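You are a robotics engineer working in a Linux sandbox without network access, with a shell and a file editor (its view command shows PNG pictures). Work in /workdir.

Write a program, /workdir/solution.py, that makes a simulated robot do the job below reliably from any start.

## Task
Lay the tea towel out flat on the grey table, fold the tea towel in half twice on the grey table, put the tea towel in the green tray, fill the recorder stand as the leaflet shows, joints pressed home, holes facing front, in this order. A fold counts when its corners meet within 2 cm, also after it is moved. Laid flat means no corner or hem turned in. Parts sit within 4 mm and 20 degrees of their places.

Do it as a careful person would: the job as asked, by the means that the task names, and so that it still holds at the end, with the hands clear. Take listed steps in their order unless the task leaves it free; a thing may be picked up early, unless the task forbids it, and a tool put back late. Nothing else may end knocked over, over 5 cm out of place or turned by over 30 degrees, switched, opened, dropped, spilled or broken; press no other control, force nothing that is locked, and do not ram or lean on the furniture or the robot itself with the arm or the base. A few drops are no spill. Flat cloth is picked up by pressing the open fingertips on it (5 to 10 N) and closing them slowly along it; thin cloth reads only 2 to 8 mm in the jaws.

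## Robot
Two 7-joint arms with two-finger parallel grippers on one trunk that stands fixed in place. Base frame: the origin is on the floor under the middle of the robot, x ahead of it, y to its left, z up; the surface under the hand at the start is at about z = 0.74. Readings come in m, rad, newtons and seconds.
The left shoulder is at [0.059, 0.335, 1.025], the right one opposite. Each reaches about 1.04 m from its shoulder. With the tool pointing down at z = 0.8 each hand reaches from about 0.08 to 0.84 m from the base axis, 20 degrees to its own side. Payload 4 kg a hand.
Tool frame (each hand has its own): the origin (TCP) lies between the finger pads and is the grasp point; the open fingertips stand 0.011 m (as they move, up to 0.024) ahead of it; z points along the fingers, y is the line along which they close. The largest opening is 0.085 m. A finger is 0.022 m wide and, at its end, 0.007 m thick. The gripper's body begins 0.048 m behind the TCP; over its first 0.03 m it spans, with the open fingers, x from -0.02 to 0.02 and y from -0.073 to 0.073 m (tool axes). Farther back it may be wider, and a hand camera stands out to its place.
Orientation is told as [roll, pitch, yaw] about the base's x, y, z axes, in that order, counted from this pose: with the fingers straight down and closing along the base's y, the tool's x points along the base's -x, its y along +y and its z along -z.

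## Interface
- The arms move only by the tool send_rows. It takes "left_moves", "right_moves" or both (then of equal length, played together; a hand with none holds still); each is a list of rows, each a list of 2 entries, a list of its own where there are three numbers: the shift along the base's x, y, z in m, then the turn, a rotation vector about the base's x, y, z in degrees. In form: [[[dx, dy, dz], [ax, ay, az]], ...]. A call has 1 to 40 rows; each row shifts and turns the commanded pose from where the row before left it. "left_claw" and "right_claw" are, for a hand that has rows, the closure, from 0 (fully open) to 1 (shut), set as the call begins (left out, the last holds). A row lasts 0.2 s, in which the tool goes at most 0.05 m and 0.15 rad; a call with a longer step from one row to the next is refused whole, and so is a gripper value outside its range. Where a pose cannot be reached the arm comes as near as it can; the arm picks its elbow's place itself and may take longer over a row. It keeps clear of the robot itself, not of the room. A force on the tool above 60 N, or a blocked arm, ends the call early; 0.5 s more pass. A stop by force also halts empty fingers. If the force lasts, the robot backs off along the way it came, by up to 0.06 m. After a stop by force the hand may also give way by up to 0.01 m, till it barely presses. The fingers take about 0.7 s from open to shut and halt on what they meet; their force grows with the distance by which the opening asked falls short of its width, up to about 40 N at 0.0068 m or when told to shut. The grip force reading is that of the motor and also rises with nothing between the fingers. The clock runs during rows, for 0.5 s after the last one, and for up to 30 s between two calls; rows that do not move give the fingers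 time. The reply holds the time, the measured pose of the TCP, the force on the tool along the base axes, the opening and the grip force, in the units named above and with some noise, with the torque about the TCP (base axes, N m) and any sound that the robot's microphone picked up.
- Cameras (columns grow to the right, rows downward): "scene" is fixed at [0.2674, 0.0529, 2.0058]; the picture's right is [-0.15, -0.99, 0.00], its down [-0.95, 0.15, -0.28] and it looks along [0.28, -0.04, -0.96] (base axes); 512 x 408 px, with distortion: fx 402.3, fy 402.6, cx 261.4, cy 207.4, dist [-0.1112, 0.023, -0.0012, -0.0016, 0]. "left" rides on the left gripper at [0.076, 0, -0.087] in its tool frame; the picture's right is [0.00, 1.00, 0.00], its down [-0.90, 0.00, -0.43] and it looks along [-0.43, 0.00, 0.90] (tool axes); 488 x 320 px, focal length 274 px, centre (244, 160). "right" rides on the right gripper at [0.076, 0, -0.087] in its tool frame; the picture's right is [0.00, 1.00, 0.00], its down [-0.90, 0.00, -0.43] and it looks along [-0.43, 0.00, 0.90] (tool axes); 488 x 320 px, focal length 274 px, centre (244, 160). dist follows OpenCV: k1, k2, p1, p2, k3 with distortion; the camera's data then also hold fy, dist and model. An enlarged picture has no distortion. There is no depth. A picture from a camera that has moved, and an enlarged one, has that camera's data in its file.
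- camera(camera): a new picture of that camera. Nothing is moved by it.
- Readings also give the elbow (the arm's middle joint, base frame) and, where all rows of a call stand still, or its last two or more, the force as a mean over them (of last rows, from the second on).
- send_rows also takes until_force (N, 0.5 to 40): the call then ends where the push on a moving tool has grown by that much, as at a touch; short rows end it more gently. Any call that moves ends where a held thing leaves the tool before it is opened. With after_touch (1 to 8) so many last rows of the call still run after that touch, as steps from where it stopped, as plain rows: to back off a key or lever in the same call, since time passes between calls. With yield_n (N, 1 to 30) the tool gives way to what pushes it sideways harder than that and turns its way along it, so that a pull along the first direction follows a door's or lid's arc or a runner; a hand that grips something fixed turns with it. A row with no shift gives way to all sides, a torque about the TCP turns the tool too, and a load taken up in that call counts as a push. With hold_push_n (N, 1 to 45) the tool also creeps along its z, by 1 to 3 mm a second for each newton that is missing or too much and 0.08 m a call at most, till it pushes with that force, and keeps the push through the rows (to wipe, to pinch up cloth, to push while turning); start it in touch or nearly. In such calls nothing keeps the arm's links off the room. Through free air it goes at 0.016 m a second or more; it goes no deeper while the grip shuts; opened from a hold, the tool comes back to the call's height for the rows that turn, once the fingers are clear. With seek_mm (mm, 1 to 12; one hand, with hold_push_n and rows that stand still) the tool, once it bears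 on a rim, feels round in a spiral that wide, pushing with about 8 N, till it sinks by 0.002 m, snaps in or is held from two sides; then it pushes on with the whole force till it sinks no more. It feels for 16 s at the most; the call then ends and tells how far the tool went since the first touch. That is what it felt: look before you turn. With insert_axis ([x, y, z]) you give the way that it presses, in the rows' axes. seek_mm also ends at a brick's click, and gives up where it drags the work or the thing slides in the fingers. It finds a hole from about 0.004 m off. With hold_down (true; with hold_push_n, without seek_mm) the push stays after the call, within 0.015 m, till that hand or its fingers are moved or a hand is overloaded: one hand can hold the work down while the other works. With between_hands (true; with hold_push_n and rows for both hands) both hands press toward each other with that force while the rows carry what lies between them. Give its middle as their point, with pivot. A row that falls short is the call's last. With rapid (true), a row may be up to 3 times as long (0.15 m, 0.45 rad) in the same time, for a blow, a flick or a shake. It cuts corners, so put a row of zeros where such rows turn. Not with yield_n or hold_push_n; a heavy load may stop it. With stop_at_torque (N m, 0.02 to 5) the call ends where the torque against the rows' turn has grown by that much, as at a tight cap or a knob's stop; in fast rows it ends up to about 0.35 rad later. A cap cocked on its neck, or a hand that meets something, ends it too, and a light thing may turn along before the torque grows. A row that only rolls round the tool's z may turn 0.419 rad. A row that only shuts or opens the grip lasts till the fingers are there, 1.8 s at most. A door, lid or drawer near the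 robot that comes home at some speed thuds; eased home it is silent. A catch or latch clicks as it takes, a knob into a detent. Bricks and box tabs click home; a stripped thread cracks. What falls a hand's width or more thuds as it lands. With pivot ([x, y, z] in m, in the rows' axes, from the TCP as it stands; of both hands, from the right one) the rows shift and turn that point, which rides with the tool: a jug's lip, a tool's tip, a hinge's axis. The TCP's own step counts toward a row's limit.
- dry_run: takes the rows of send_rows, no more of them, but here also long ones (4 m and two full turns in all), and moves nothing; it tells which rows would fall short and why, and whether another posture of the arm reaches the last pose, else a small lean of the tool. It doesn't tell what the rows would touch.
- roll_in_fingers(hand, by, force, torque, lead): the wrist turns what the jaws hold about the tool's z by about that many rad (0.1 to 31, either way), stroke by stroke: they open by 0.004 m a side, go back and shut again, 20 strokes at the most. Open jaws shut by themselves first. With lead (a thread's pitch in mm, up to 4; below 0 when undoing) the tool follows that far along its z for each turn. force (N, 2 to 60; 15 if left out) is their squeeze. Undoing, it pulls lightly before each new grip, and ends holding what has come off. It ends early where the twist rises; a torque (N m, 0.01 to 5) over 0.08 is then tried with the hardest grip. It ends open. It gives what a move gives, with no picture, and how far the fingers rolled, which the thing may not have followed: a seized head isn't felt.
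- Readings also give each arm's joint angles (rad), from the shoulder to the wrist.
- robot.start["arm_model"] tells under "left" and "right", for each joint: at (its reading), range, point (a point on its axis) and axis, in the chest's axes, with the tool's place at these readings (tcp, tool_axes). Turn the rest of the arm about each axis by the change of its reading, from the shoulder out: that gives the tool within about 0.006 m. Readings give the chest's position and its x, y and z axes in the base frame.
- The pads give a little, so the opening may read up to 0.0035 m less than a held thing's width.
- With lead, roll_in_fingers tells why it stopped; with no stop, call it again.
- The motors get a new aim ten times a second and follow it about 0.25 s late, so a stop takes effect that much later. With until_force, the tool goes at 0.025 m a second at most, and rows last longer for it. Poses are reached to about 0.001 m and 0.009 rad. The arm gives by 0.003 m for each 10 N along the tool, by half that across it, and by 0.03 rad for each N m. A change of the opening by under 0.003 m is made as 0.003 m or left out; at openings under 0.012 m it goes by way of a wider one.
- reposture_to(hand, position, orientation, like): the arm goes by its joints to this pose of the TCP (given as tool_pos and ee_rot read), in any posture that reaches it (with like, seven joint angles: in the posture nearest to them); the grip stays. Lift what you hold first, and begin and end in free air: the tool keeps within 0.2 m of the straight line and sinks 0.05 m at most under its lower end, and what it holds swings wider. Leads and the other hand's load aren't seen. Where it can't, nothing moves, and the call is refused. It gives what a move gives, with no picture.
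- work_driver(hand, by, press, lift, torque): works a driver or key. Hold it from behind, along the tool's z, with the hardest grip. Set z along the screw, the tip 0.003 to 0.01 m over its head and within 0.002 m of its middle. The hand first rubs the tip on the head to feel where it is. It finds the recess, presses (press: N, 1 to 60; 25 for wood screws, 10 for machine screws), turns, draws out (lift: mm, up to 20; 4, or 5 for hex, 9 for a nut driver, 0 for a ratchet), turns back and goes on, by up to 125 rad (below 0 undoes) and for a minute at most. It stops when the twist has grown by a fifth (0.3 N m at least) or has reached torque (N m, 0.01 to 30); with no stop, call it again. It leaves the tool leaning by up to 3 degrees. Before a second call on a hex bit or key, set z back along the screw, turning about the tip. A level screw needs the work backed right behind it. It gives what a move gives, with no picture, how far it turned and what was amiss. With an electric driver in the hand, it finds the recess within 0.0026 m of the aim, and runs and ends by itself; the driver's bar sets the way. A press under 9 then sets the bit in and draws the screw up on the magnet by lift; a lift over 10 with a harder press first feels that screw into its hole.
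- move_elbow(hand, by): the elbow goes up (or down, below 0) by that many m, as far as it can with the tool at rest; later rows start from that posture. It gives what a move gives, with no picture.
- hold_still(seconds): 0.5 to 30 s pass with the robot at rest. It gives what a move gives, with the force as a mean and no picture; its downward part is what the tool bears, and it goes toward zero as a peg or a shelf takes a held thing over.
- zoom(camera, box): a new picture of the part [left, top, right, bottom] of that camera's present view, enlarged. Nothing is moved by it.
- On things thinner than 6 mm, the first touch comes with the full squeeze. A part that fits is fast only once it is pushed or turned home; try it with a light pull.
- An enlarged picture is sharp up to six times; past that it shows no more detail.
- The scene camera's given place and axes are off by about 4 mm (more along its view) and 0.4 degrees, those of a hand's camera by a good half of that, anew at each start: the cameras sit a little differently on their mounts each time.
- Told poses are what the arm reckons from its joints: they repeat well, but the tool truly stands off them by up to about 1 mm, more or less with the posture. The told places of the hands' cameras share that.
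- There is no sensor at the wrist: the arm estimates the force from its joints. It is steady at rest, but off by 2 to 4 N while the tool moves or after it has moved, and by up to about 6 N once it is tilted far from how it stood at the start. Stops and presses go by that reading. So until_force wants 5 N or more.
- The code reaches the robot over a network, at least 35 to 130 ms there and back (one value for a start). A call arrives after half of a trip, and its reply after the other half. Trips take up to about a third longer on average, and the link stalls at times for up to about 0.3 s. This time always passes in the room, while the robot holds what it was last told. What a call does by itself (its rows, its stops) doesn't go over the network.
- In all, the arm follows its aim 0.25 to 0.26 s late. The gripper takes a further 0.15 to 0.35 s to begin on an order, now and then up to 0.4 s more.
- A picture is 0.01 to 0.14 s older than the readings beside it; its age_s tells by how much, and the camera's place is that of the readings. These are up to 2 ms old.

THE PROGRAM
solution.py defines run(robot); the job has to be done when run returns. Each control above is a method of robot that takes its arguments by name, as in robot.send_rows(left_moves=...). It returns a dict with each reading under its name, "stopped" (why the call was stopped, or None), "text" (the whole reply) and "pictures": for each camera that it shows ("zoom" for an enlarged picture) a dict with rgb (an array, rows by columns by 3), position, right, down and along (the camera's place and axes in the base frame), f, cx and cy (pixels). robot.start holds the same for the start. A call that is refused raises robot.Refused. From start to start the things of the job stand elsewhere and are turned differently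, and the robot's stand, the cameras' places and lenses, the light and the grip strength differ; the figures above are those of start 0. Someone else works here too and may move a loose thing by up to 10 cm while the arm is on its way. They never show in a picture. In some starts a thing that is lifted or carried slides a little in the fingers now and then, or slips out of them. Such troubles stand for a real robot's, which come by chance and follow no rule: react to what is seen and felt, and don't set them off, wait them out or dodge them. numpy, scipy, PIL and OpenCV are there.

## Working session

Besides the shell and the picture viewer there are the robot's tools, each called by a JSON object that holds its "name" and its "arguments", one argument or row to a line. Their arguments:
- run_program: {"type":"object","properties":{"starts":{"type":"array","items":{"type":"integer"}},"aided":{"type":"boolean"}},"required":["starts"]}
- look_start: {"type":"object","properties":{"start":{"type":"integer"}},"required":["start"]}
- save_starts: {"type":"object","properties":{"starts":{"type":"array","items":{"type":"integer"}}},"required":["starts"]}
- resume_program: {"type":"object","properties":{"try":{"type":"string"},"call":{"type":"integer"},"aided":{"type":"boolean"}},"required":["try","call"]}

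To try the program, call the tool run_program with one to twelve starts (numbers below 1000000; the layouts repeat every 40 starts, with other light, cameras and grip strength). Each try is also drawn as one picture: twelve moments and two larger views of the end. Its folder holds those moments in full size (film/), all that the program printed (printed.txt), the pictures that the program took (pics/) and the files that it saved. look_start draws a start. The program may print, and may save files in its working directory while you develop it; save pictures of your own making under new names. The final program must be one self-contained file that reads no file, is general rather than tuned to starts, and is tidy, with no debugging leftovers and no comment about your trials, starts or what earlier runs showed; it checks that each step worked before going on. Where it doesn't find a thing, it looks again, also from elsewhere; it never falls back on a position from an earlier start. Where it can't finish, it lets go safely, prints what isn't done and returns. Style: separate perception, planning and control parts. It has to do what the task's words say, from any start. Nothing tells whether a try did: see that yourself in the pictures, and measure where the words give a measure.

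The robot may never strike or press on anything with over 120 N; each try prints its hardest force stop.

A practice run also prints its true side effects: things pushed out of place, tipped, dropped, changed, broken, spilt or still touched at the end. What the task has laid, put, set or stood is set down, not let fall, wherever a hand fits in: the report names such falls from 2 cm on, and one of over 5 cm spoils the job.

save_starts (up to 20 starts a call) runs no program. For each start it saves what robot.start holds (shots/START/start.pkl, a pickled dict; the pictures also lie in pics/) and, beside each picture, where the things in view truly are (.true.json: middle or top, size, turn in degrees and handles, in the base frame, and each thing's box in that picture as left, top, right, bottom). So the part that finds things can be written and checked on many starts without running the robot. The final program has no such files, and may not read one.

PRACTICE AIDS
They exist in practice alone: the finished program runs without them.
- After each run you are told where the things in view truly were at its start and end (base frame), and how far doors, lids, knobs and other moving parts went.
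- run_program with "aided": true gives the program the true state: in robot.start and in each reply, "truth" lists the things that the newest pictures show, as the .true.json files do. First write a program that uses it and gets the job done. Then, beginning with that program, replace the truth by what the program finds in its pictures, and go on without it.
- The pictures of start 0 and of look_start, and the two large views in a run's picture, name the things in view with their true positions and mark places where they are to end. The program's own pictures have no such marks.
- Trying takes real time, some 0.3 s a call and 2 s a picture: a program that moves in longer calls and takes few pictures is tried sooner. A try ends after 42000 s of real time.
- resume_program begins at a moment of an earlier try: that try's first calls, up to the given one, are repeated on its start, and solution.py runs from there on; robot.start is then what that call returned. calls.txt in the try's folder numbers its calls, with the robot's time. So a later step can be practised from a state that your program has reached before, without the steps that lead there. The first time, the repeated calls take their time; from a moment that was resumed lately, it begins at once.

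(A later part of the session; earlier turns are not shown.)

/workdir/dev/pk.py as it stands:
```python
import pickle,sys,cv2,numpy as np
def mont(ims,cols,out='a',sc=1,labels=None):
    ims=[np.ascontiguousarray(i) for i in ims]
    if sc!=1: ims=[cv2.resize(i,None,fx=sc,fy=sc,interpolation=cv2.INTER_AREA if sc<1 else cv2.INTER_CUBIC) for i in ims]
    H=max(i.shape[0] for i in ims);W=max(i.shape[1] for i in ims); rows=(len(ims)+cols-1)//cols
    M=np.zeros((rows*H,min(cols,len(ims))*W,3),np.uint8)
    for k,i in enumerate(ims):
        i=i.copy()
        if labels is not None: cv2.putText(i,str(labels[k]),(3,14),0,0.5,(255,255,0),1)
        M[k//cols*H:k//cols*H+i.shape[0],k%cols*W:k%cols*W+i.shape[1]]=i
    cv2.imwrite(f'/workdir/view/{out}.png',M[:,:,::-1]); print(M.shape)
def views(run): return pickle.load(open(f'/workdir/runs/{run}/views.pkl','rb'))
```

```bash
cd /workdir && cat src/65_grasps.py src/75_survey.py src/55_scene.py; cat dev/rs.py
```

```text
GRIP_HEIGHT = {'rod': 0.195, 'foot': 0.052, 'middle': 0.137, 'head': 0.098}
LYING_GRIP_HEIGHTS = {'rod': [0.192], 'foot': [0.047, 0.03, 0.016], 'middle': [0.11, 0.08, 0.05], 'head': [0.065, 0.088, 0.04]}
FIT_DEPTH = {'rod': 0.024, 'foot': 0.034, 'middle': 0.016, 'head': 0.016}
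TIP_AHEAD = 0.024
MOST_LEAN = 52
LEAST_ROOM, AMPLE_ROOM = 0.002, 0.014


@dataclass(eq=False)
class Transfer:
    """The hand's poses for taking a part and for setting it on its target."""
    take: Pose
    put: Pose
    opening: float
    target: Part
    room: float
    seats: bool = False


def carried(part, start, end):
    """Where a held part is once the hand has gone from one pose to another."""
    return part.moved(end.p - start.p, end.axes @ start.axes.T, start.p)


def bringing(pose, part, target, near_yaw=180.0):
    """The pose in which a hand that holds the part in `pose` has it on the target."""
    if part.front is None or target.front is None:
        turn = Rotation.align_vectors([target.axis], [part.axis])[0].as_matrix()
    else:
        turn = target.axes @ part.axes.T
    return Pose.of(target.base + turn @ (pose.p - part.base), turn @ pose.axes, near_yaw)


def loaded_balls(pose, part):
    """The hand's balls with those of the part that it holds."""
    heights = np.linspace(0.005, part.length - 0.005, 14)
    return np.vstack([hand_balls(0.03), np.column_stack([pose.local(part.at(heights)), part.radius(heights)])])


def grasp_poses(part):
    """Poses whose jaws close across the part."""
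    if part.upright:
        heights, yaws, leans = [GRIP_HEIGHT[part.kind]], range(0, 360, 10), (0, -6, 6, -12, 12, -20, 20, -30, 30, -42, 42)
    else:
        part = replace(part, front=None)
        heights, yaws, leans = LYING_GRIP_HEIGHTS[part.kind], (-10, 0, 10, 170, 180, 190), range(-120, 121, 10)
    for height, yaw, lean in itertools.product(heights, yaws, leans):
        axes = part.axes @ Pose(np.zeros(3), yaw, heading(yaw) * lean).axes
        depth = 0.019
        if not part.upright:
            corner = 0.011 * abs(axes[2, 0]) + (part.radius(height) + 0.015) * abs(axes[2, 1])
            depth = (PROFILES[part.kind][1].max() - 0.002 - corner) / max(-axes[2, 2], 1e-6)
        if depth > 0.001 and axes[2, 2] < -0.5:
            yield unwound('right', Pose.of(part.at(height), axes).backed(TIP_AHEAD - min(depth, 0.019)))


def hover_pose(transfer):
    """Above the target and a little aside, so that the camera sees both it and the part in the hand."""
    put = transfer.put
    return put.shifted(UP * (FIT_DEPTH[transfer.target.kind] + 0.04)).shifted(-0.022 * unit(put.axes[:2, 0]))


def jaw_opening(part):
    return 2 * PROFILES[part.kind][1].max() + (0.014 if part.upright else 0.008)


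def things_about(scene, part):
    return [thing for thing in scene.obstacles(but=(part.kind, part.colour)) if thing.distance(part.top[None])[0] < 0.25]


def room_at(poses, balls, things):
    """The hand's clearance in the poses, as far as more of it matters; below zero if they are out of reach."""
    if length(poses[0].lean) > MOST_LEAN or not (in_reach('right', poses[0]) and in_reach('right', poses[-1])):
        return -1.0
    balls = np.concatenate([placed(balls, pose) for pose in poses])
    return min(clearance(balls, things), AMPLE_ROOM) if min(balls[:, 2] - balls[:, 3]) > TABLE_Z - 0.006 else -1.0


def plan_putting(scene, part, take, targets):
    """The best way to set a part, held in the pose `take`, on one of the targets; None if there is none."""
    options, balls = [], hand_balls(jaw_opening(part))
    for target in targets:
        first, things = bringing(take, part, target), things_about(scene, target)
        for spin in range(0, 360, 20) if target.upright and (part.front is None or target.front is None) else (0,):
            turn = turned(UP, spin)
            put = unwound('right', Pose.of(target.base + turn @ (first.p - target.base), turn @ first.axes))
            transfer = Transfer(take, put, jaw_opening(part), target, 0.0)
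            transfer.room = room_at([put.shifted(-0.005 * UP), put.shifted(0.02 * UP), hover_pose(transfer)], balls, things)
            if transfer.room > LEAST_ROOM:
                options.append(transfer)
    return max(options, key=lambda option: option.room - 0.00001 * option.put.turn_to(take), default=None)


def clear_grasps(scene, part):
    """The poses in which the part can be taken, each after its clearance."""
    balls, things = hand_balls(jaw_opening(part)), things_about(scene, part)
    takes = [(room_at([take.shifted(UP * rise) for rise in (0, 0.025, 0.05, 0.075)], balls, things), take)
             for take in grasp_poses(part)]
    return [(room, take) for room, take in takes if room > LEAST_ROOM and clearance(placed(balls, take), [part]) > LEAST_ROOM]


def plan_transfer(scene, part, takes, targets, yaw_now):
    """The roomiest and most upright way to bring the part onto one of the targets; None if there is none."""
    cost = lambda take, put: 0.0002 * max(length(take.lean), length(put.lean)) + 0.00001 * abs(take.yaw - yaw_now)
    best_mark, best = -np.inf, None
    for room, take in sorted(takes, key=lambda option: cost(option[1], option[1]) - option[0]):
        if room - cost(take, take) <= best_mark + 0.001:
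            break
        transfer = plan_putting(scene, part, take, targets)
        if transfer and min(room, transfer.room) - cost(take, transfer.put) > best_mark:
            best = replace(transfer, room=min(room, transfer.room))
            best_mark = best.room - cost(take, best.put)
    return best


def free_spots(scene, part, lying=False):
    """The part stood or laid on open places of the table, where it can be taken anew."""
    places = Grid(scene.table, TABLE_SIZE - 0.16, 0.03).points.reshape(-1, 2)
    places = places[np.abs(np.linalg.norm(places - SHOULDER['right'][:2], axis=1) - 0.53) < 0.13]
    room = np.min([thing.distance(at_height(places, TABLE_Z + 0.01)) for thing in scene.obstacles((part.kind, part.colour))], 0)
    order = np.argsort(0.2 * np.linalg.norm(places - SHOULDER['right'][:2], axis=1) - np.minimum(room, 0.13))
    spots = [places[i] for i in order[:12:3] if room[i] > 0.04]
    if not lying:
        return [Part(part.kind, part.colour, at_height(place, TABLE_Z)) for place in spots]
    axes = [at_height(heading(angle), 0.0) for angle in range(15, 360, 30)]
    return [Part(part.kind, part.colour, at_height(place, TABLE_Z + PROFILES[part.kind][1].max()) - axis * part.length / 2, axis)
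            for place in spots[:2] for axis in axes]


def plan_next_move(scene, part, yaw_now, to_seat=True):
    """The transfer onto the part's seat; else one that stands it up; else one that lays it where it is easier to take."""
    takes, rod = clear_grasps(scene, part), part.kind == 'rod'
    seat = [scene.seat(part.kind, part.colour)] if to_seat else []
    if rod or (part.upright and part.front is not None):
        transfer = plan_transfer(scene, part, takes, seat, yaw_now)
        if transfer:
            return replace(transfer, seats=True)
    goals = seat if rod else free_spots(scene, part)
    transfer = plan_transfer(scene, part, takes, goals, yaw_now)
    if part.upright or not takes or (transfer and transfer.room > 0.6 * max(room for room, _ in takes)):
        return transfer
    for spot in free_spots(scene, part, lying=True):
        laying = plan_transfer(scene, part, takes, [spot], yaw_now)
        if laying and laying.room > 0.6 * max(room for room, _ in takes):
            onward = plan_transfer(scene, spot, clear_grasps(scene, spot), goals[:2], yaw_now)
            if onward and onward.room > 0.008:
                return laying
    return transfer

SURVEY_VIEWS = [((0.6, 0.33), 80, 20, 0.48), ((0.6, 0.1), 280, 25, 0.5), ((0.68, 0.28), 180, 0, 0.5),
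                ((0.45, 0.28), 180, 0, 0.5)]
SECOND_VIEWS = [((0.62, 0.4), 180, 0, 0.58), ((0.7, 0.16), 180, -8, 0.56), ((0.42, 0.2), 180, 0, 0.58)]
REST = {hand: Pose([0.45, 0.4 * SIDE[hand], 1.13], 180 + 90 * SIDE[hand]) for hand in HANDS}


def look_round(arms, views):
    """Pictures by both hands; each view is given for the left hand, and the right one mirrors it."""
    pictures = {hand: [] for hand in HANDS}
    for (x, y), yaw, tilt, distance in views:
        arms.go({hand: eye([x, y * SIDE[hand], TABLE_Z], 180 + (yaw - 180) * SIDE[hand], tilt, distance) for hand in HANDS})
        for hand in HANDS:
            pictures[hand].append(arms.picture(hand))
    return pictures


def survey(arms):
    """Tunes the hand cameras and finds the table and the large things on it."""
    for hand in HANDS:
        arms.raise_elbow(hand)
    arms.go({hand: arms.pose(hand).at_z(1.1) for hand in HANDS}, opening=WIDEST)
    pictures = []
    for hand, own in look_round(arms, SURVEY_VIEWS).items():
        arms.tune(hand, own + [Picture(arms.robot.start['pictures'][hand])])
        pictures += [arms.tuned(hand, picture.data) for picture in own]
    for again in (True, False):
        table = find_table(pictures)
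        things = [table and find(pictures, table) for find in (find_tray, find_leaflet, find_stand, find_board)]
        log('survey', table, things)  # DBG
        if None not in things:
            arms.walls = room_blocks(table)
            return Scene(table, *things)
        if again:
            pictures = sum(look_round(arms, SECOND_VIEWS).values(), [])
    raise Trouble('the table, tray, leaflet, stand or board was not found')


class Worker:
    """What the two jobs share: getting a hand about the table and looking at things."""

    def __init__(self, arms, scene):
        self.arms, self.scene = arms, scene

    def obstacles(self, hand, but=None):
        return self.scene.obstacles(but) + [OtherHand(self.arms.pose(OTHER[hand]))]

    def travel(self, hand, goal, balls=None, but=None, **options):
        balls = hand_balls(WIDEST) if balls is None else balls
        way = route(hand, self.arms.pose(hand), goal, balls, self.obstacles(hand, but))
        if way is None:
            raise Trouble('there is no clear way for the hand')
        self.arms.go(*({hand: pose} for pose in way), **options)

    def look(self, hand, target, yaw, tilt, distance, size=None, screens=()):
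        """A picture of the target by an empty hand, enlarged to a thing's size if that is given."""
        pose = viewpoint(hand, target, yaw, tilt, distance, self.obstacles(hand), screens)
        if pose is None:
            return None
        self.travel(hand, pose, opening=WIDEST)
        return self.arms.picture(hand) if size is None else self.arms.close_up(hand, target, size)


SEAT_Z = {'rod': STAND_TOP_Z, 'foot': STAND_TOP_Z, 'middle': STAND_TOP_Z + 0.046, 'head': STAND_TOP_Z + 0.202}
LEAFLET_ORDER = [('rod', 'orange')] + [(kind, colour) for kind in ('foot', 'middle', 'head') for colour in COLOURS]


@dataclass(eq=False)
class Scene:
    """What is known of the things on the table."""
    table: Frame
    tray: Frame
    leaflet: Frame
    stand: Frame
    board: Frame
    loose: dict = field(default_factory=dict)
    fitted: list = field(default_factory=list)

    def seat(self, kind, colour):
        """The part as it sits in the stand."""
        return Part(kind, colour, at_height(self.stand.world([SEAT_X[colour], 0]), SEAT_Z[kind]),
                    front=None if kind == 'rod' else at_height(-heading(self.stand.angle), 0.0))

    def support(self, place):
        """The height of the table, or of the board or stand that lies on it there."""
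        for frame, size, top in ((self.board, BOARD_SIZE, BOARD_TOP_Z), (self.stand, STAND_SIZE, STAND_TOP_Z)):
            if box_distance(*frame.local(place), size) < 0.008:
                return top
        return TABLE_Z

    def parts(self, but=None):
        known = {**self.loose, **{key: self.seat(*key) for key in self.fitted}}
        return [part for key, part in known.items() if key != but]

    def search(self, pictures, key, grid):
        """Looks for a loose part in the pictures, away from the things that could be taken for it."""
        places = grid.points.reshape(-1, 2)
        allowed = (box_distance(*self.leaflet.local(places).T, LEAFLET_SIZE) > -0.02) \
            & (box_distance(*self.table.local(places).T, TABLE_SIZE) < 0)
        for other in self.parts(key) + stand_discs(self.stand):
            if other.colour == key[1]:
                allowed &= other.distance(at_height(places, other.middle[2])) > 0.008
        return find_part(pictures, *key, grid, allowed.reshape(grid.shape), self.support)

    def obstacles(self, but=None):
        """All that a hand has to keep clear of, save the table top and the thing named."""
        things = room_blocks(self.table) + self.parts(but) + [
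            Tent(self.leaflet, LEAFLET_SIZE, TABLE_Z + LEAFLET_HEIGHT), Block(self.stand, STAND_SIZE, STAND_TOP_Z),
            Block(self.board, BOARD_SIZE, BOARD_TOP_Z if self.loose or self.fitted else BOARD_TOP_Z + 0.21)]
        things += [Part('peg', 'black', at_height(self.stand.world([x, 0]), STAND_TOP_Z + 0.006)) for x in SEAT_X.values()]
        things += [Part('peg', 'wood', at_height(self.board.world([x, y]), BOARD_TOP_Z))
                   for x in np.arange(-2, 3) * 0.064 for y in (-0.034, 0.034)]
        return things + ([Block(self.tray, TRAY_SIZE, TRAY_RIM_Z)] if but != 'tray' else [])

# one line per part of a recorder log
import sys,re,glob
for r in sys.argv[1:]:
  for f in sorted(glob.glob(f'/workdir/runs/{r}*/log.txt')):
    print('\n==',f.split('/')[-2],end=''); tb=False
    for l in open(f):
        l=l.rstrip(); n=lambda p:(re.search(p,l) or [0,'?'])[1]
        if tb or l.startswith('Traceback'): tb=True; print('\n'+l[:110] if 'File' in l or l[:1]!=' ' else '',end=''); continue
        s=''
        if l.startswith('FIT'): w=re.findall(r"'(\w+)'",l); s='\n'+w[1][0]+w[0][0]+':'
        elif l.startswith('inspect'): s='i'+n(r'\] ([\d.]{1,4})')
        elif l.startswith('plan'): s='' if 'seats=True' in l else 'REGRIP' if 'Transfer' in l else 'NOPLAN'
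        elif l.startswith('hover'): s='h'+n(r'hover ([\d.]{1,4})')
        elif l.startswith('in hand'): v=eval(n(r'(\[.*?\])')); s=f'H({v[0]*1e3:.0f},{v[2]*1e3:.0f})'+n(r'\] ([\d.]{1,4})')
        elif l.startswith('stand F'): s='s'+n(r'\)\) ([\d.]{1,4})')
        elif l.startswith('short'): s=f'd{float(l.split()[1])*1e3:.0f}'
        elif l.startswith('seated'): s='S'+n(r'\] (-?[\d.e-]+) \[')+' '+n(r'\d \[([\d.]{1,4})')+' '+n(r"'T', (.*)\)").replace(', ',' ')+' want'+n(r'front (\S+)\]')
        elif l.startswith(('TROUBLE','SHORT','PRESS','RESULT')): s=l[:170]
        elif l.startswith('   #'): s=' '.join(re.findall('snap|thud|leant|blocked|left the',l)); last=l
        if s: print(s.replace('0.','.'),end=' ')
    print(last[:16])
```

```bash
cd /workdir && python dev/rs.py 095_start125 095_start137 | cut -c1-260
```

```text
== 095_start125
or: i.94 i1.03 h.97 H(0,0).92 s.26 H(0,-0).77 s.18 H(-0,0).96 s.19 TROUBLE the stand has been moved 
or: i.14 i.04 TROUBLE it is not where it was seen 
or: i1.03 i1.03 TROUBLE there is no room to take it 
or: i1.03 i1.03 TROUBLE there is no room to take it 
or: i1.03 i1.03 TROUBLE there is no room to take it 
or: i1.00 i1.03 TROUBLE there is no room to take it 
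or: i1.03 i1.03 TROUBLE there is no room to take it 
bf: i.83 i.83 i.92 h.97 H(0,-0).88 s.99 d2 S.0025 .82 [.676 -.195 .787] 2 -164.0 want-161 
rf: i1.00 h1.03 H(0,0).74 s.75 d1 S.0003 .78 [.605 -.219 .787] 2 -163.0 want-162 
cf: i1.00 h1.03 H(-1,2).80 s.90 d-1 S.0015 .84 [.534 -.243 .787] 1 -162.0 want-161 
bm: i1.00 h.90 H(4,11).98 s.61 d6 snap d1 S.0 .82 [.675 -.195 .888] 0 -158.0 want-161 
rm: i1.03 h1.03 H(2,-2).92 s.55 d6 snap d1 S-.0005 .89 [.604 -.22 .888] 0 -155.0 want-162 
cm: i.96 h1.03 H(-0,0).84 s.47 d6 snap d1 S.0005 .92 [.533 -.244 .888] 0 -162.0 want-162 
bh: i.97 h.67 H(-1,2).84 s.50 d14 d5 d3 S.0044 .91 [.676 -.196 1.023] 1 -162.0 want-162 PRESS snap SHORT {'right': <[.6726, -.1958, 1.1801] y168 l17@5>} [] TROUBLE a hand did not get where it was sent 
bh: TROUBLE it was not found 
bh: TROUBLE it was not found 
bh: i.03 i.03 TROUBLE it is not where it was seen 
bh: TROUBLE it was not found 
bh: TROUBLE it was not found 
bh: TROUBLE it was not found 
rh: i1.00 h.87 H(1,-0).88 s.67 d6 snap d1 S.0015 .96 [.604 -.219 1.019] 0 -161.0 want-161 
ch: i.97 h.99 H(-0,1).94 s.58 d4 snap d0 S.0015 .87 [.534 -.244 1.019] 0 -164.0 want-161    #861 t1982 r<

== 095_start137TROUBLE the towel does not lie flat 
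or: i.96 i1.00 h.93 H(-0,0).70 s.0 H(-0,0).73 s.0 H(0,-0).70 s.0 TROUBLE the stand has been moved 
or: i.04 i.03 TROUBLE it is not where it was seen 
or: i.96 i1.00 TROUBLE there is no room to take it 
or: i.98 i1.03 TROUBLE there is no room to take it 
or: i.98 i1.03 TROUBLE there is no room to take it 
or: i.98 i1.03 TROUBLE there is no room to take it 
or: i.98 i1.03 TROUBLE there is no room to take it 
bf: i.89 h.97 H(-1,1).82 s.99 d-1 S-.0008 .85 [.686 -.196 .787] 0 172.0 want172 
rf: i1.00 h1.03 H(-1,2).82 s.82 d-1 S-.0001 .87 [.612 -.186 .787] 0 169.0 want172 
cf: i1.00 h1.03 H(-1,1).80 s.91 d-1 S.0003 .89 [.537 -.175 .787] 0 172.0 want172 
bm: i.82 h.75 H(1,-0).84 s.61 d3 snap d-1 S-.0023 .93 [.686 -.196 .888] 0 169.0 want172 
rm: i1.03 h1.00 H(1,-0).88 s.62 snap d-1 S-.0018 .86 [.612 -.186 .888] 0 17.0 want172 
cm: i1.03 h1.03 H(-0,0).89 s.58 d4 snap d-1 S-.0016 .85 [.537 -.175 .888] 0 171.0 want172 
bh: i.97 h.64 H(1,1).87 s.50 snap d2 S.0009 .98 [.685 -.197 1.02] 0 17.0 want172 
rh: i1.03 h.91 H(-0,1).85 s.62 d3 snap d-1 S-.0002 .94 [.61 -.186 1.019] 1 172.0 want172 
ch: i.97 h.95 H(-1,1).63 s.51 d3 snap d-1 S.0001 .90 [.537 -.175 1.019] 0 172.0 want172    #770 t1735 r<
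```

```bash
cd /workdir && cat src/40_parts.py; sed -n 1,176p src/20_scene.py | grep -n "def \|^[A-Z]"
```

```text
# Height and radius in mm along each kind of turned part, from its lower end.
PROFILES = {
    'rod': [(0, 2.6), (170, 2.6), (176, 6.4), (210, 6.4)],
    'foot': [(0, 15.5), (4, 15.3), (14, 11.7), (27, 10.3), (37, 12.3), (45, 14), (54, 13.5), (62, 14.3)],
    'middle': [(0, 8), (15.9, 8), (16, 10.2), (156, 11.7), (156.1, 9), (171, 9)],
    'head': [(0, 15), (5, 15.6), (15, 15.4), (24, 12.5), (85, 13.3), (93, 15), (99, 15.8), (108, 13.5), (122, 7.5)],
    'disc': [(0, 22), (0.5, 22)],
    'peg': [(0, 5), (28, 5)],
}
PROFILES = {kind: np.array(profile).T / 1000 for kind, profile in PROFILES.items()}
HOLE_HEIGHTS = {'foot': [0.047], 'middle': [0.029, 0.048, 0.067, 0.09, 0.11, 0.131], 'head': [0.079]}
HOLE_WIDTH = {'foot': 0.005, 'middle': 0.005, 'head': 0.01}


@dataclass(eq=False)
class Part:
    """A turned part; `front` is the way its holes face, where that is known."""
    kind: str
    colour: str
    base: np.ndarray
    axis: np.ndarray = field(default_factory=UP.copy)
    front: np.ndarray = None

    @property
    def length(self):
        return PROFILES[self.kind][0, -1]

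    @property
    def upright(self):
        return self.axis[2] > 0.97

    @property
    def middle(self):
        return self.at(self.length / 2)

    @property
    def top(self):
        return self.at(self.length)

    @property
    def axes(self):
        """Columns: the front (or else some direction across the axis), the side, the axis."""
        front = self.front if self.front is not None else np.array([-1.0, 0, 0]) if abs(self.axis[2]) > 0.7 else UP
        side = unit(np.cross(self.axis, front))
        return np.column_stack([np.cross(side, self.axis), side, self.axis])

    def at(self, height):
        return self.base + np.asarray(height)[..., None] * self.axis

    def radius(self, height):
        return np.interp(height, *PROFILES[self.kind])

    def moved(self, shift, turn=np.eye(3), about=None):
        about = self.middle if about is None else about
        return replace(self, base=about + turn @ (self.base - about) + shift, axis=turn @ self.axis,
                       front=None if self.front is None else turn @ self.front)

    def distance(self, points):
        height = (points - self.base) @ self.axis
        across = np.linalg.norm(points - self.at(height), axis=1)
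        return outside(across - self.radius(height), np.abs(height - self.length / 2) - self.length / 2)

    def outline(self, camera):
        """Points on the part's outline as seen from the camera's place, and the outward direction at each."""
        height = (camera - self.base) @ self.axis
        toward = camera - self.at(height)
        near, side = unit(toward), unit(np.cross(self.axis, toward))
        heights = np.linspace(0.003, self.length - 0.003, 12 if self.length > 0.01 else 0)
        radii = self.radius(heights)[:, None]
        grazing = np.minimum(radii / length(toward), 0.95)
        normals = [grazing * near + way * np.sqrt(1 - grazing ** 2) * side for way in (1, -1)]
        points = [self.at(heights) + radii * normal for normal in normals]
        arc = np.radians(np.linspace(-65, 65, 6))[:, None]
        for end, way in ((0.0, -1), (self.length, 1)):
            spokes = np.sin(arc) * side - np.sign(way * (height - end)) * np.cos(arc) * near
            points.append(self.at(end) + self.radius(end) * spokes)
            normal = unit(np.cross(points[-1] - camera, np.cross(self.axis, spokes)))
            normals.append(normal * np.sign((normal * (way * self.axis)).sum(1, keepdims=True)))
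        return np.concatenate(points), np.concatenate(normals)

    def __repr__(s): return f'[{s.colour} {s.kind} {np.round(s.middle, 4).tolist()} tilt {np.degrees(np.arccos(np.clip(s.axis[2], -1, 1))):.1f}@{bearing(s.axis):.0f} front {None if s.front is None else round(bearing(s.front))}]'  # DBG


def edge_offsets(picture, part, reach):
    """For each outline point, how far outward the part's edge lies: NaN if there is none, infinite if out of view."""
    points, normals = part.outline(picture.position)
    step, width = max(0.0002, length(part.middle - picture.position) / picture.f / 3), 8
    count = int(reach / step) + 1
    offsets = np.arange(-count - width, count + width + 1) * step
    lines = points[:, None] + offsets[:, None] * normals[:, None]
    colour, seen = picture.sample(picture.like(part.colour), lines)
    fall = ndimage.correlate1d(colour, np.r_[np.ones(width), 0, -np.ones(width)] / width)[:, width:-width]
    change = ndimage.gaussian_filter1d(picture.sample(picture.rgb, lines)[0], 2, axis=1, order=1)[:, width:-width]
    offsets = offsets[width:-width]
    best = np.argmax(fall * np.sqrt(np.linalg.norm(change, axis=-1)) * (1 - 0.15 * np.abs(offsets) / reach), 1)
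    clear = (fall[np.arange(len(best)), best] > 0.3) & (best > 0) & (best < len(offsets) - 1)
    rays = points[:, None] + np.linspace(-0.04, 0.04, 17)[:, None] * unit(points - picture.position)[:, None]
    exposed = part.distance(rays.reshape(-1, 3)).reshape(len(points), -1).min(1) > -0.0005
    return np.where(seen.all(1) & exposed, np.where(clear, offsets[best], np.nan), np.inf)


def agreement(pictures, parts, hidden=None):
    """How much of the parts' sides and of both their ends the pictures show in the right place; about 1 at best.

    The end named as hidden doesn't count, nor does the tip of a rod in a socket.
    """
    misses = []
    for picture, part in itertools.product(pictures, parts):
        tolerance = 0.001 + 0.7 * length(part.middle - picture.position) / picture.f
        misses.append(np.abs(edge_offsets(picture, part, 1.6 * tolerance)) / tolerance)
        if part.kind == 'rod' and part.upright and part.base[2] < STAND_TOP_Z + 0.02:
            hidden = 'base'
    zones = zip(('sides', 'base', 'top'), np.split(np.array(misses), [-12, -6], 1))
    zones = [zone[~np.isinf(zone)] for name, zone in zones if name != hidden]
    shares = [(zone < 1).mean() + 0.03 for zone in zones if len(zone) > 3]
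    return float(np.prod(shares) ** (1 / len(shares))) if shares else 0.0


def tracked(pictures, model, spread, reaches=(0.008, 0.004, 0.002)):
    """The values, likely within `spread`, for which the parts of model(values) have the outlines in the pictures."""
    spread, scaled = np.asarray(spread, float), np.zeros(len(spread))

    def outlines(scaled):
        pairs = [part.outline(picture.position) for picture in pictures for part in model(scaled * spread)]
        return np.concatenate([points for points, _ in pairs]), np.concatenate([normals for _, normals in pairs])

    for reach in reaches:
        offsets = np.concatenate([edge_offsets(picture, part, reach)
                                  for picture in pictures for part in model(scaled * spread)])
        (points, normals), found = outlines(scaled), np.isfinite(offsets)
        slopes = np.column_stack([((outlines(scaled + nudge)[0] - points) * normals).sum(1) * 1000
                                  for nudge in np.eye(len(spread)) / 1000])[found] / 0.001
        offsets, change = offsets[found] / 0.001, np.zeros(len(spread))
        for tolerance in np.geomspace(reach, reach / 5, 8) / 0.001:
            weighted = slopes.T / (1 + ((offsets - slopes @ change) / tolerance) ** 2)
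            change = np.linalg.solve(weighted @ slopes + np.eye(len(spread)), weighted @ offsets - scaled)
        scaled = scaled + change
    return scaled * spread


def refitted(pictures, part, shift=0.005, rise=0.005, tip=5.0):
    """The part where the pictures show it, given how far it may have shifted, risen and tipped."""
    model = lambda v: [part.moved(v[:3], turned(part.axes[:, :2] @ v[3:], 1))]
    return model(tracked(pictures, model, [shift, shift, rise, tip, tip]))[0]


def refitted_in_hand(own, from_aside, part, tcp, axes):
    """A held part, which may have slid or swung between the jaws, and how well the pictures agree with it.

    The hand's own camera looks along the part and can't tell the one from the other; a view from aside can.
    """
    slid = lambda start, v: start.moved(axes[:, 0] * v[0] + part.axis * v[1], turned(axes[:, 1], v[2]), tcp)
    fitted = lambda pictures, start, *how: slid(start, tracked(pictures, lambda v: [slid(start, v)], *how))
    mark = lambda option: np.mean([agreement(pictures, [option], 'top') for pictures in (own, from_aside) if pictures])
    step = np.degrees(0.008 / length(tcp - part.base))
    options = [part] + [fitted(own + from_aside, slid(part, (0, -0.007 * down, step * swing)),
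                               [0.001, 0.002 if from_aside else 0.0002, 2])
                        for down in range(4 if from_aside else 1) for swing in range(-3, 4)]
    found = max(options, key=lambda option: mark(option) - 0.2 * ramp(length(option.base - part.base), 0.002, 0.008))
    return fitted(own, found, [0.0005, 0.0001, 0.5], (0.002,)), mark(found)


def strongest(score, count, apart):
    """The cells of the highest separate peaks."""
    cells = np.argwhere((score == ndimage.maximum_filter(score, apart)) & (score > 0.25))
    return cells[np.argsort(-score[tuple(cells.T)])[:count]]


def find_part(pictures, kind, colour, grid, allowed, support):
    """The part, standing or lying anywhere in the allowed cells of the grid; None if it isn't seen."""
    size, radius = PROFILES[kind][0, -1], np.median(PROFILES[kind][1])
    filled = lambda z: mosaic(pictures, grid, colour, z, merge=lambda stack, axis: stack.sum(axis) / np.maximum(stack.count(axis), 2))
    levels = np.linspace(0.8 if kind == 'rod' else 0.1, 0.92, 6) * size
    column = np.mean([filled(BOARD_TOP_Z + level) for level in levels], 0) - 0.5 * filled(BOARD_TOP_Z + size + 0.035)
    ring = lambda x, y, grow: share(np.abs(np.hypot(x, y) - PROFILES[kind][1, -1] - grow) < 0.002)
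    rim = scores(grid, [filled(BOARD_TOP_Z + size)], lambda x, y: [ring(x, y, -0.003) - ring(x, y, 0.005)], 0.03, 0)
    guesses = [(grid.world(cell), size / 2, UP, 5 if kind == 'rod' else 0.5)
               for score in (ndimage.gaussian_filter(column, 1), rim) for cell in strongest(score * allowed, 3, 9)]
    flat = filled(BOARD_TOP_Z - 0.005 + radius) * allowed

    def pattern(x, y):
        edge = box_distance(x, y, (size, 2 * radius))
        return [share(edge < 0) - share((edge > 0.004) & (edge < 0.016))]

    angles = range(0, 180, 4 if kind == 'rod' else 10)
    lying = np.array([scores(grid, [flat], pattern, size / 2 + 0.02, angle) for angle in angles])
    guesses += [(grid.world(cell), radius, at_height(heading(angles[np.argmax(lying[:, cell[0], cell[1]])]), 0.0), 5)
                for cell in strongest(lying.max(0), 3, 9)]
    fits = [refitted(pictures, Part(kind, colour, at_height(place, support(place) + above) - way * axis * size / 2, way * axis),
                     rise=0.001, tip=tip) for place, above, axis, tip in guesses for way in (1, -1) if way * axis[2] >= 0]
    marks = [agreement(pictures, [part]) for part in fits]
    log('   find', colour, kind, np.sort(marks)[::-1][:4], fits[np.argmax(marks)] if fits else None)  # DBG
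    return fits[np.argmax(marks)] if fits and max(marks) > 0.35 else None


def hole_direction(picture, part):
    """The way the part's holes face, if the picture shows them."""
    near = unit(picture.position - part.at((picture.position - part.base) @ part.axis))
    side, angles = np.cross(part.axis, near), np.radians(np.arange(-62, 63, 2))
    light, half = picture.rgb.max(-1), HOLE_WIDTH[part.kind] / 2
    own = 1 - picture.like('blue') - picture.like('red') ** 3 if part.colour == 'cream' else picture.like(part.colour)

    def surface(image, hole, above, aside):
        heights = hole + above + np.linspace(-0.003, 0.003, 7)
        turn = (angles + aside / part.radius(hole))[:, None]
        spokes = np.cos(turn) * near + np.sin(turn) * side
        values, seen = picture.sample(image, part.at(heights)[:, None] + (part.radius(heights)[:, None, None] + 0.0005) * spokes)
        return values * seen

    marks = []
    for hole in HOLE_HEIGHTS[part.kind]:
        inside = np.mean([surface(light, hole, 0, aside) for aside in np.linspace(-0.8, 0.8, 5) * half], 0)
        spots = [(0.0065, 0), (0, -half - 0.002), (0, half + 0.002)]
        around = np.min([surface(light, hole, *spot) for spot in spots + [(-0.0065, 0)]], 0)
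        unhidden = np.mean([surface(own, hole, *spot) for spot in spots], 0) > 0.5
        marks.append((unhidden * np.maximum(1 - inside / (around + 1), 0)).max(0))
    marks = np.mean(marks, 0)
    log('   holes', marks.max(), np.degrees(angles[np.argmax(marks)]))  # DBG
    if marks.max() < 0.25:
        return None
    angle = np.average(angles, weights=np.maximum(marks - 0.7 * marks.max(), 0))
    return np.cos(angle) * near + np.sin(angle) * side


def socket_place(picture, near):
    """The middle of the rod's socket, a bright ring round a dark bore."""
    grid = Grid(Frame(near[:2], 0), (0.032, 0.032), 0.00025)
    light = picture.sample(picture.rgb.mean(-1), at_height(grid.points, STAND_TOP_Z + 0.0245))[0]
    band = lambda x, y, inner, outer: share((np.hypot(x, y) >= inner) & (np.hypot(x, y) < outer))
    pattern = lambda x, y: [band(x, y, 0.0035, 0.008) - band(x, y, 0, 0.0035) - 0.3 * band(x, y, 0.008, 0.01)]
    found = best_fit(grid, [light], pattern, 0.011, [0])[0].origin
    log('socket', found - near[:2])  # DBG
    return at_height(found, near[2]) if length(found - near[:2]) < 0.005 else near


def refitted_on_seat(pictures, seat, highest):
    """The part that stands on the seat, or up to so much above it; a rod leans in its socket."""
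    leans = [turned(at_height(heading(angle), 0.0), 4) for angle in range(0, 360, 45)] if seat.kind == 'rod' else []
    starts = [seat.moved(rise * UP) for rise in np.arange(0, highest, 0.01)] + [seat.moved(0, lean, seat.base) for lean in leans]
    return max((refitted(pictures, start, 0.001, 0.003, 0.5) for start in starts),
               key=lambda part: agreement(pictures, [part], 'base'))


def stand_discs(stand):
    return [Part('disc', colour, at_height(stand.world([SEAT_X[colour], 0]), STAND_TOP_Z)) for colour in COLOURS]


def refitted_stand(pictures, stand):
    """The stand's frame from the rims of its discs, and how much of them agrees with it."""
    frame = lambda v: Frame(stand.origin + v[:2], stand.angle + v[2])
    found = frame(tracked(pictures, lambda v: stand_discs(frame(v)), [0.005, 0.005, 3]))
    return found, agreement(pictures, stand_discs(found))

1:def ramp(values, low, high):
5:def likeness(name, tone):
24:def mosaic(pictures, grid, name, z, unseen=0.0, merge=np.mean):
31:def scores(grid, maps, pattern, reach, angle):
43:def best_fit(grid, maps, pattern, reach, angles):
54:def polished(frame, score, shift, turn):
62:def share(zone):
66:def box_distance(x, y, size):
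70:def rim_points(size, grow, count=24):
76:def find_table(pictures):
93:def table_grid(table, step):
97:def find_tray(pictures, table):
112:LEAFLET_SIZE = np.array([0.2, 0.42])
113:LEAFLET_HEIGHT = 0.27
116:def find_leaflet(pictures, table):
122:    def pattern(x, y):
134:STAND_SIZE = np.array([0.27, 0.07])
135:STAND_TOP_Z = TABLE_Z + 0.016
136:DISC_RADIUS = 0.022
137:SEAT_X = {'cream': -0.105, 'red': -0.03, 'blue': 0.045, 'orange': 0.112}
138:COLOURS = ('blue', 'red', 'cream')
141:def find_stand(pictures, table):
146:    def pattern(x, y):
158:BOARD_SIZE = np.array([0.31, 0.115])
159:BOARD_TOP_Z = TABLE_Z + 0.01
162:def find_board(pictures, table):
168:    def pattern(x, y):
```

```bash
cd /workdir && cat dev/m.py | head -40; cat dev/cl.sh; grep -n "^stand\|^plan\|^in hand" runs/095_start137/log.txt | head -8 | cut -c1-330; grep -n -B12 "^stand" runs/095_start137/log.txt | head -14 | cut -c1-150
```

```text
import sys; sys.path.insert(0,'/workdir/dev')
from pk import *
ims=[];labs=[]
for a in sys.argv[3:]:
    r,c=a.split(':'); V=views(r)
    for k in c.split(','):
        v=next(v for v in V if v['call']==int(k)); ims.append(cv2.resize(v['rgb'],(488,320),interpolation=cv2.INTER_AREA)); labs.append(r.split('start')[1]+'#'+k)
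mont(ims,int(sys.argv[1]),sc=float(sys.argv[2]),labels=labs)
#!/bin/bash
# cl.sh RUN lo hi [keepF]: calls with true corners
awk -v lo=$2 -v hi=$3 '/^   #/{n=substr($1,2)+0} n>=lo&&n<=hi' /workdir/runs/$1/log.txt | sed -E "s/ e\[[^]]*\]//g; $([ -z "$4" ] && echo 's/ F\[[^]]*\]//g;') s/([^0-9])0\./\1./g; s/, /,/g; s/ t[0-9]+ / /; s/ l[01]@-?[0-9]+//g; s/ +/ /g" | awk '/#/{printf "%s", $0; next} /^ C/{print}' | cut -c1-230
19:stand score 1.4523
855:plan Transfer(take=<[0.7667, -0.4096, 0.9488] y30 l17@22>, put=<[0.7493, -0.2099, 0.9557] y30 l20@30>, opening=np.float64(0.0268), target=[orange rod [0.7508, -0.209, 0.861] tilt 0.0@0 front None], room=0.014, seats=True)
864:in hand [-0.0004, 0.0, 0.0002] 0.7068 1 [orange rod [0.7697, -0.1977, 0.925] tilt 0.1@-17 front None] ('T', [0.771, -0.198, 0.926], 0, 175.0)
865:stand Frame(origin=array([ 0.64020535, -0.19151425]), angle=np.float64(-9.0)) 0.0 [0.641, -0.19, 0.765]
868:stand score 1.4791
872:in hand [-0.0, 0.0, 0.0001] 0.7344 1 [orange rod [0.7693, -0.1948, 0.9253] tilt 0.1@-31 front None] ('T', [0.77, -0.195, 0.926], 0, 175.0)
873:stand Frame(origin=array([ 0.64057096, -0.18853661]), angle=np.float64(-9.0)) 0.0 [0.641, -0.19, 0.765]
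876:stand score 1.4742
7-   #9 t16 l<[0.5785, 0.2347, 1.1033] y211 l1@-117> F[-1.0, -1.1, 2.3] g0.0853 e[0.27, 0.21, 1.37] r<[0.5781, -0.2343, 1.1019] y149 l2@109> F[-0.1, -
8-   elbow left 0.805 0.4025 0.0155 dev 0.0038 1.9
9-   elbow left 0.387 -0.0 0.0065 dev 0.0038 1.8
10-   #12 t20 l<[0.5776, 0.2346, 1.1039] y234 l1@-136> F[-1.4, -1.2, 3.1] g0.0853 e[0.27, 0.29, 1.39] r<[0.5777, -0.2336, 1.103] y126 l1@106> F[-0.4, 
11-   elbow right 0.784 0.392 0.013 dev 0.0036 1.9
12-   elbow right 0.379 -0.0 0.031 dev 0.0036 1.7
13-   #15 t26 l<[0.5753, 0.2346, 1.1065] y280 l1@138> F[-1.8, -0.2, 3.4] g0.0853 e[0.27, 0.27, 1.39] r<[0.5761, -0.2336, 1.1049] y80 l0@-77> F[-1.9, -
14-   #18 t30 l<[0.6497, 0.2796, 1.1292] y180 l26@1> F[-1.0, -0.9, 3.0] g0.0853 e[0.2, 0.32, 1.42] r<[0.6476, -0.2795, 1.1281] y180 l26@0> F[-0.7, -0.
15-   #21 t33 l<[0.4191, 0.2806, 1.1287] y180 l25@-1> F[-2.1, 0.6, 2.8] g0.0853 e[-0.02, 0.34, 1.44] r<[0.4205, -0.2807, 1.1295] y180 l25@-0> F[-0.2, 
16-mount [-3.661, 0.3357, -0.2187, 0.1362, -0.0243, 0.083] 86 28 197
17-mount [4.1237, -0.6352, 0.9291, -0.2878, 0.3859, -0.1341] 285 213 679
18-leaflet score 2.4374
19:stand score 1.4523
--
```

```bash
cd /workdir && cat > dev/vl.py <<'E'
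"""list pictures: vl.py RUN lo hi"""
import sys; sys.path.insert(0,'/workdir/dev')
from pk import *
print(*[f"{v['call']}{v['hand'][0]}" for v in views(sys.argv[1]) if int(sys.argv[2])<=v['call']<=int(sys.argv[3])])
E
sed -n 856,864p runs/095_start137/log.txt | cut -c1-70; python dev/vl.py 095_start137 455 500;  python dev/vl.py 095_start125 320 400; grep -n "^stand F" runs/095_start125/log.txt | head -3; grep -B3 "^in hand" runs/095_start125/log.txt | head -4 | cut -c1-80
```

```text
   #450 t1057 r<[0.7668, -0.4089, 1.024] y31 l17@23> F[-1.1, -1.1, -2.
hover 0.9347 [orange rod [0.7648, -0.4157, 0.8543] tilt 4.1@63 front N
   #452 t1059 r<[0.7678, -0.41, 0.9483] y30 l17@21> F[-0.7, -2.1, 0.8]
   #453 t1061 r<[0.7676, -0.41, 0.9482] y30 l17@21> F[-0.8, -2.0, 0.8]
   #454 t1062 r<[0.7671, -0.4101, 0.9943] y30 l17@21> F[0.1, -2.4, -2.
   #455 t1066 r<[0.7684, -0.1987, 1.0192] y30 l20@31> F[-0.2, -0.9, -0
   #456 t1070 l<[0.6915, 0.0063, 1.1156] y291 l29@-69> F[-0.9, -1.6, 3
   #458 t1074 l<[0.4495, 0.4001, 1.1308] y270 l0@-124> F[-0.5, -1.7, 3
in hand [-0.0004, 0.0, 0.0002] 0.7068 1 [orange rod [0.7697, -0.1977, 
457l 459r 460r 462l 464r 467l 469r 470r 472l 474r 477l 479r 480r 482l 484r 498r 500r
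321r 327l 329r 330r 332l 334r 337l 339r 340r 342l 344r 347l 349r 350r 352l 354r 367r 369r 372r 374r 376r 378r 381r 383r 385r 387r 389r 391r 394r 396r 399r
583:stand Frame(origin=array([ 0.63331031, -0.20926648]), angle=np.float64(18.481830599733808)) 0.2613 [0.633, -0.21, 0.765]
591:stand Frame(origin=array([ 0.63325186, -0.2094426 ]), angle=np.float64(18.699548818713914)) 0.1897 [0.633, -0.21, 0.765]
599:stand Frame(origin=array([ 0.63320758, -0.20956257]), angle=np.float64(18.66817222051058)) 0.1936 [0.633, -0.21, 0.765]
   #325 t750 r<[0.7198, -0.188, 1.0195] y210 l20@30> F[0.2, -0.8, 0.6] g0.0127 e
   #326 t754 l<[0.6339, -0.0237, 1.0959] y298 l29@-62> F[-0.8, -3.7, -2.9] g0.08
   #328 t758 l<[0.4502, 0.4005, 1.1305] y270 l1@-77> F[0.4, -1.8, 0.0] g0.0853 e
in hand [0.0001, -0.0, 0.0001] 0.9257 1 [orange rod [0.7211, -0.1874, 0.9278] ti
```

```bash
cd /workdir && python dev/m.py 3 0.8 095_start137:457,459,460 095_start125:327,329,330
```

```text
(512, 1170, 3)
```

View /workdir/view/a.png

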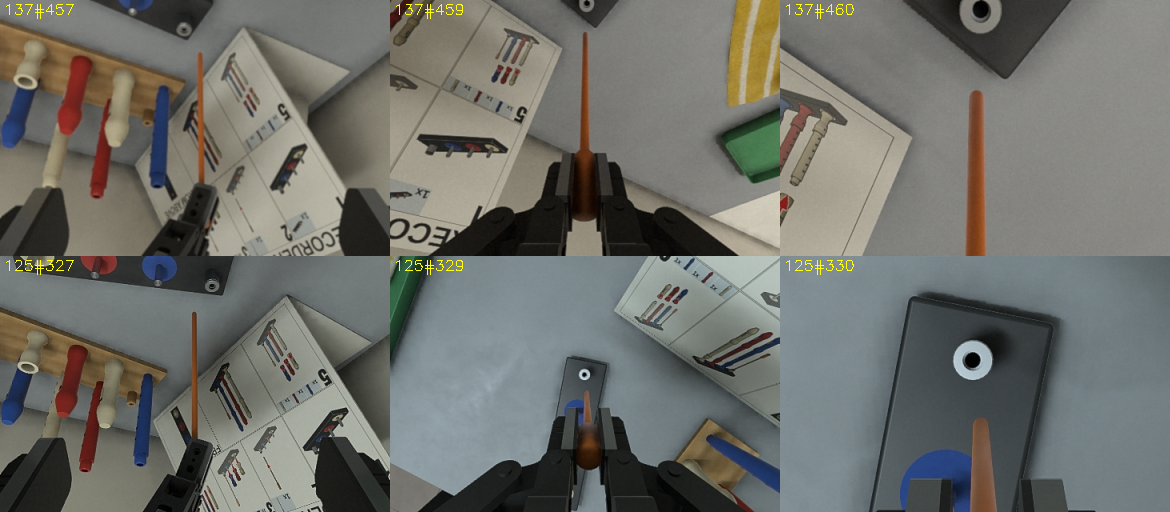

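```bash
cd /workdir && python dev/rs.py 095_start154 095_start157 | cut -c1-220; python dev/rs.py 095_start150 095_start152 | grep "TROUBLE\|==\|REGRIP\|s\.[012]\|PRESS" | cut -c1-250
```

```text
== 095_start154left the TROUBLE the corners do not meet 
or: i.94 i.68 h.15 left the TROUBLE it is not in the fingers 
or: i.96 i.89 i.97 REGRIP h1.03 
or: i1.03 i1.00 i1.03 REGRIP h.91 
or: i1.03 i1.03 i.97 i.95 REGRIP h1.03 
or: i1.03 i1.00 i1.03 REGRIP h.99 
or: i1.03 i1.03 i.17 i.25 TROUBLE it is not where it was seen 
or: i1.03 i1.03 i1.00 REGRIP h.83 left the TROUBLE stopped in row 6 (right hand): the held thing left the tool; the commanded pose is now the measured one 
bf: i1.03 i.15 i.41 i.41 i.72 i.53 h1.03 H(2,-4).67 s.93 d-0 S.0025 .85 [.681 -.149 .787] 2 -171.0 want-179 
rf: i1.00 h1.03 H(1,0).66 s.88 d-1 S.0003 .94 [.606 -.15 .787] 1 179.0 want-179 
cf: i1.00 h1.03 H(-1,1).75 s.49 d-1 S.0005 .73 [.53 -.152 .787] 0 -174.0 want-179 
bm: i.16 i.11 TROUBLE it is not where it was seen 
bm: i.17 i.29 TROUBLE it is not where it was seen 
bm: i.16 i.11 TROUBLE it is not where it was seen 
bm: i.16 i.11 TROUBLE it is not where it was seen 
bm: i.17 i.11 TROUBLE it is not where it was seen 
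bm: i.16 i.27 TROUBLE it is not where it was seen 
bm: i.16 i.29 TROUBLE it is not where it was seen 
rm: i.17 i.17 TROUBLE it is not where it was seen 
rm: i.17 i.17 TROUBLE it is not where it was seen 
rm: i.17 i1.03 i.17 i.15 i.84 i.73 h.82 H(1,-2).96 s.62 d6 snap d1 S-.0004 .67 [.605 -.151 .888] 0 179.0 want-179 
cm: i.94 h1.03 H(0,-2).86 s.54 snap d4 S-.0033 .80 [.531 -.151 .888] 0 -18.0 want-179 
rh: i1.00 h.91 H(-1,1).68 s.63 d14 d14 d14 d14 d2 snap d-2 S.001 .96 [.604 -.151 1.019] 0 -18.0 want-179 
ch: i1.03 h.91 H(-0,0).89 s.49 d5 snap d-1 S.0016 .89 [.53 -.151 1.019] 0 -179.0 want-179    #803 t1783 r<

== 095_start157
or: i.82 i1.03 h.95 H(1,-2).79 s.96 d2 S.0026 .72 [.716 -.051 .861] 5 -162.0 wantNone 
bf: i.89 h.66 H(-1,-1).72 s.95 d1 S.0029 .71 [.644 -.066 .787] 1 -164.0 want-170 
rf: i1.03 h1.03 H(0,-2).84 s.85 d15 S.0307 .65 [.572 -.076 .807] 8 173.0 want-170 PRESS 
cf: i.89 h.84 H(2,-1).80 s.80 d4 S.0089 .91 [.497 -.092 .793] 4 173.0 want-170 PRESS 
bm: i.79 h.38 H(-3,4).64 s.71 snap d-4 S.0018 .66 [.644 -.066 .888] 0 -172.0 want-170 
rm: i1.00 h.95 H(1,-5).83 s.66 snap d4 S.0015 .89 [.57 -.079 .888] 0 -172.0 want-170 
cm: i.98 h.87 H(0,-3).86 s.57 d8 snap d3 S.0021 .91 [.496 -.092 .888] 0 -173.0 want-170 
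bh: i.73 i.17 REGRIP h1.03 
bh: i1.03 i1.03 REGRIP h1.03 leant leant leant leant 
bh: blocked leant TROUBLE stopped in row 2 (right hand): the arm was blocked; the commanded pose is now the measured one blocked leant 
bh: leant i.97 h.93 H(1,-3).91 s.0 H(-1,2).92 s.0 H(0,-2).93 s.0 TROUBLE the stand has been moved 
bh: i1.03 h.93 H(-4,-1).62 s.48 d15 d4 snap d-1 S.0028 .94 [.644 -.067 1.019] 0 -172.0 want-170 
rh: i1.00 h.11 TROUBLE it has been moved 
rh: i1.00 h.10 TROUBLE it has been moved 
rh: i.97 h.10 TROUBLE it has been moved 
rh: i1.00 h.11 TROUBLE it has been moved 
rh: i1.00 h.11 TROUBLE it has been moved 
rh: i1.00 h.11 TROUBLE it has been moved 
rh: i.97 h.11 TROUBLE it has been moved 
ch: i.70 h.83 H(1,-1).90 s.52 d16 d17 d16 d17 d18 d18 d18 d18 d18 d18 d17 d18 d17 d18 d18 d17 d17 d17 d17 TROUBLE it did not go in 
ch: i.97 h.87 H(2,-2).85 s.50 d6 snap d2 S.0028 1.01 [.497 -.093 1.019] 0 -171.0 want-170    #832 t1673 r<
== 095_start150left the 
cf: i1.00 h.86 left the TROUBLE stopped in row 4 (right hand): the held thing left the tool; the commanded pose is now the measured one 
cf: i.70 i.17 REGRIP h.84 
cf: i1.03 i.45 REGRIP h.88 
== 095_start152
or: i.98 i.98 h.82 H(0,0).95 s.03 H(1,0).96 s.32 d0 S-.001 .87 [.733 -.189 .861] 5 163.0 wantNone 
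```

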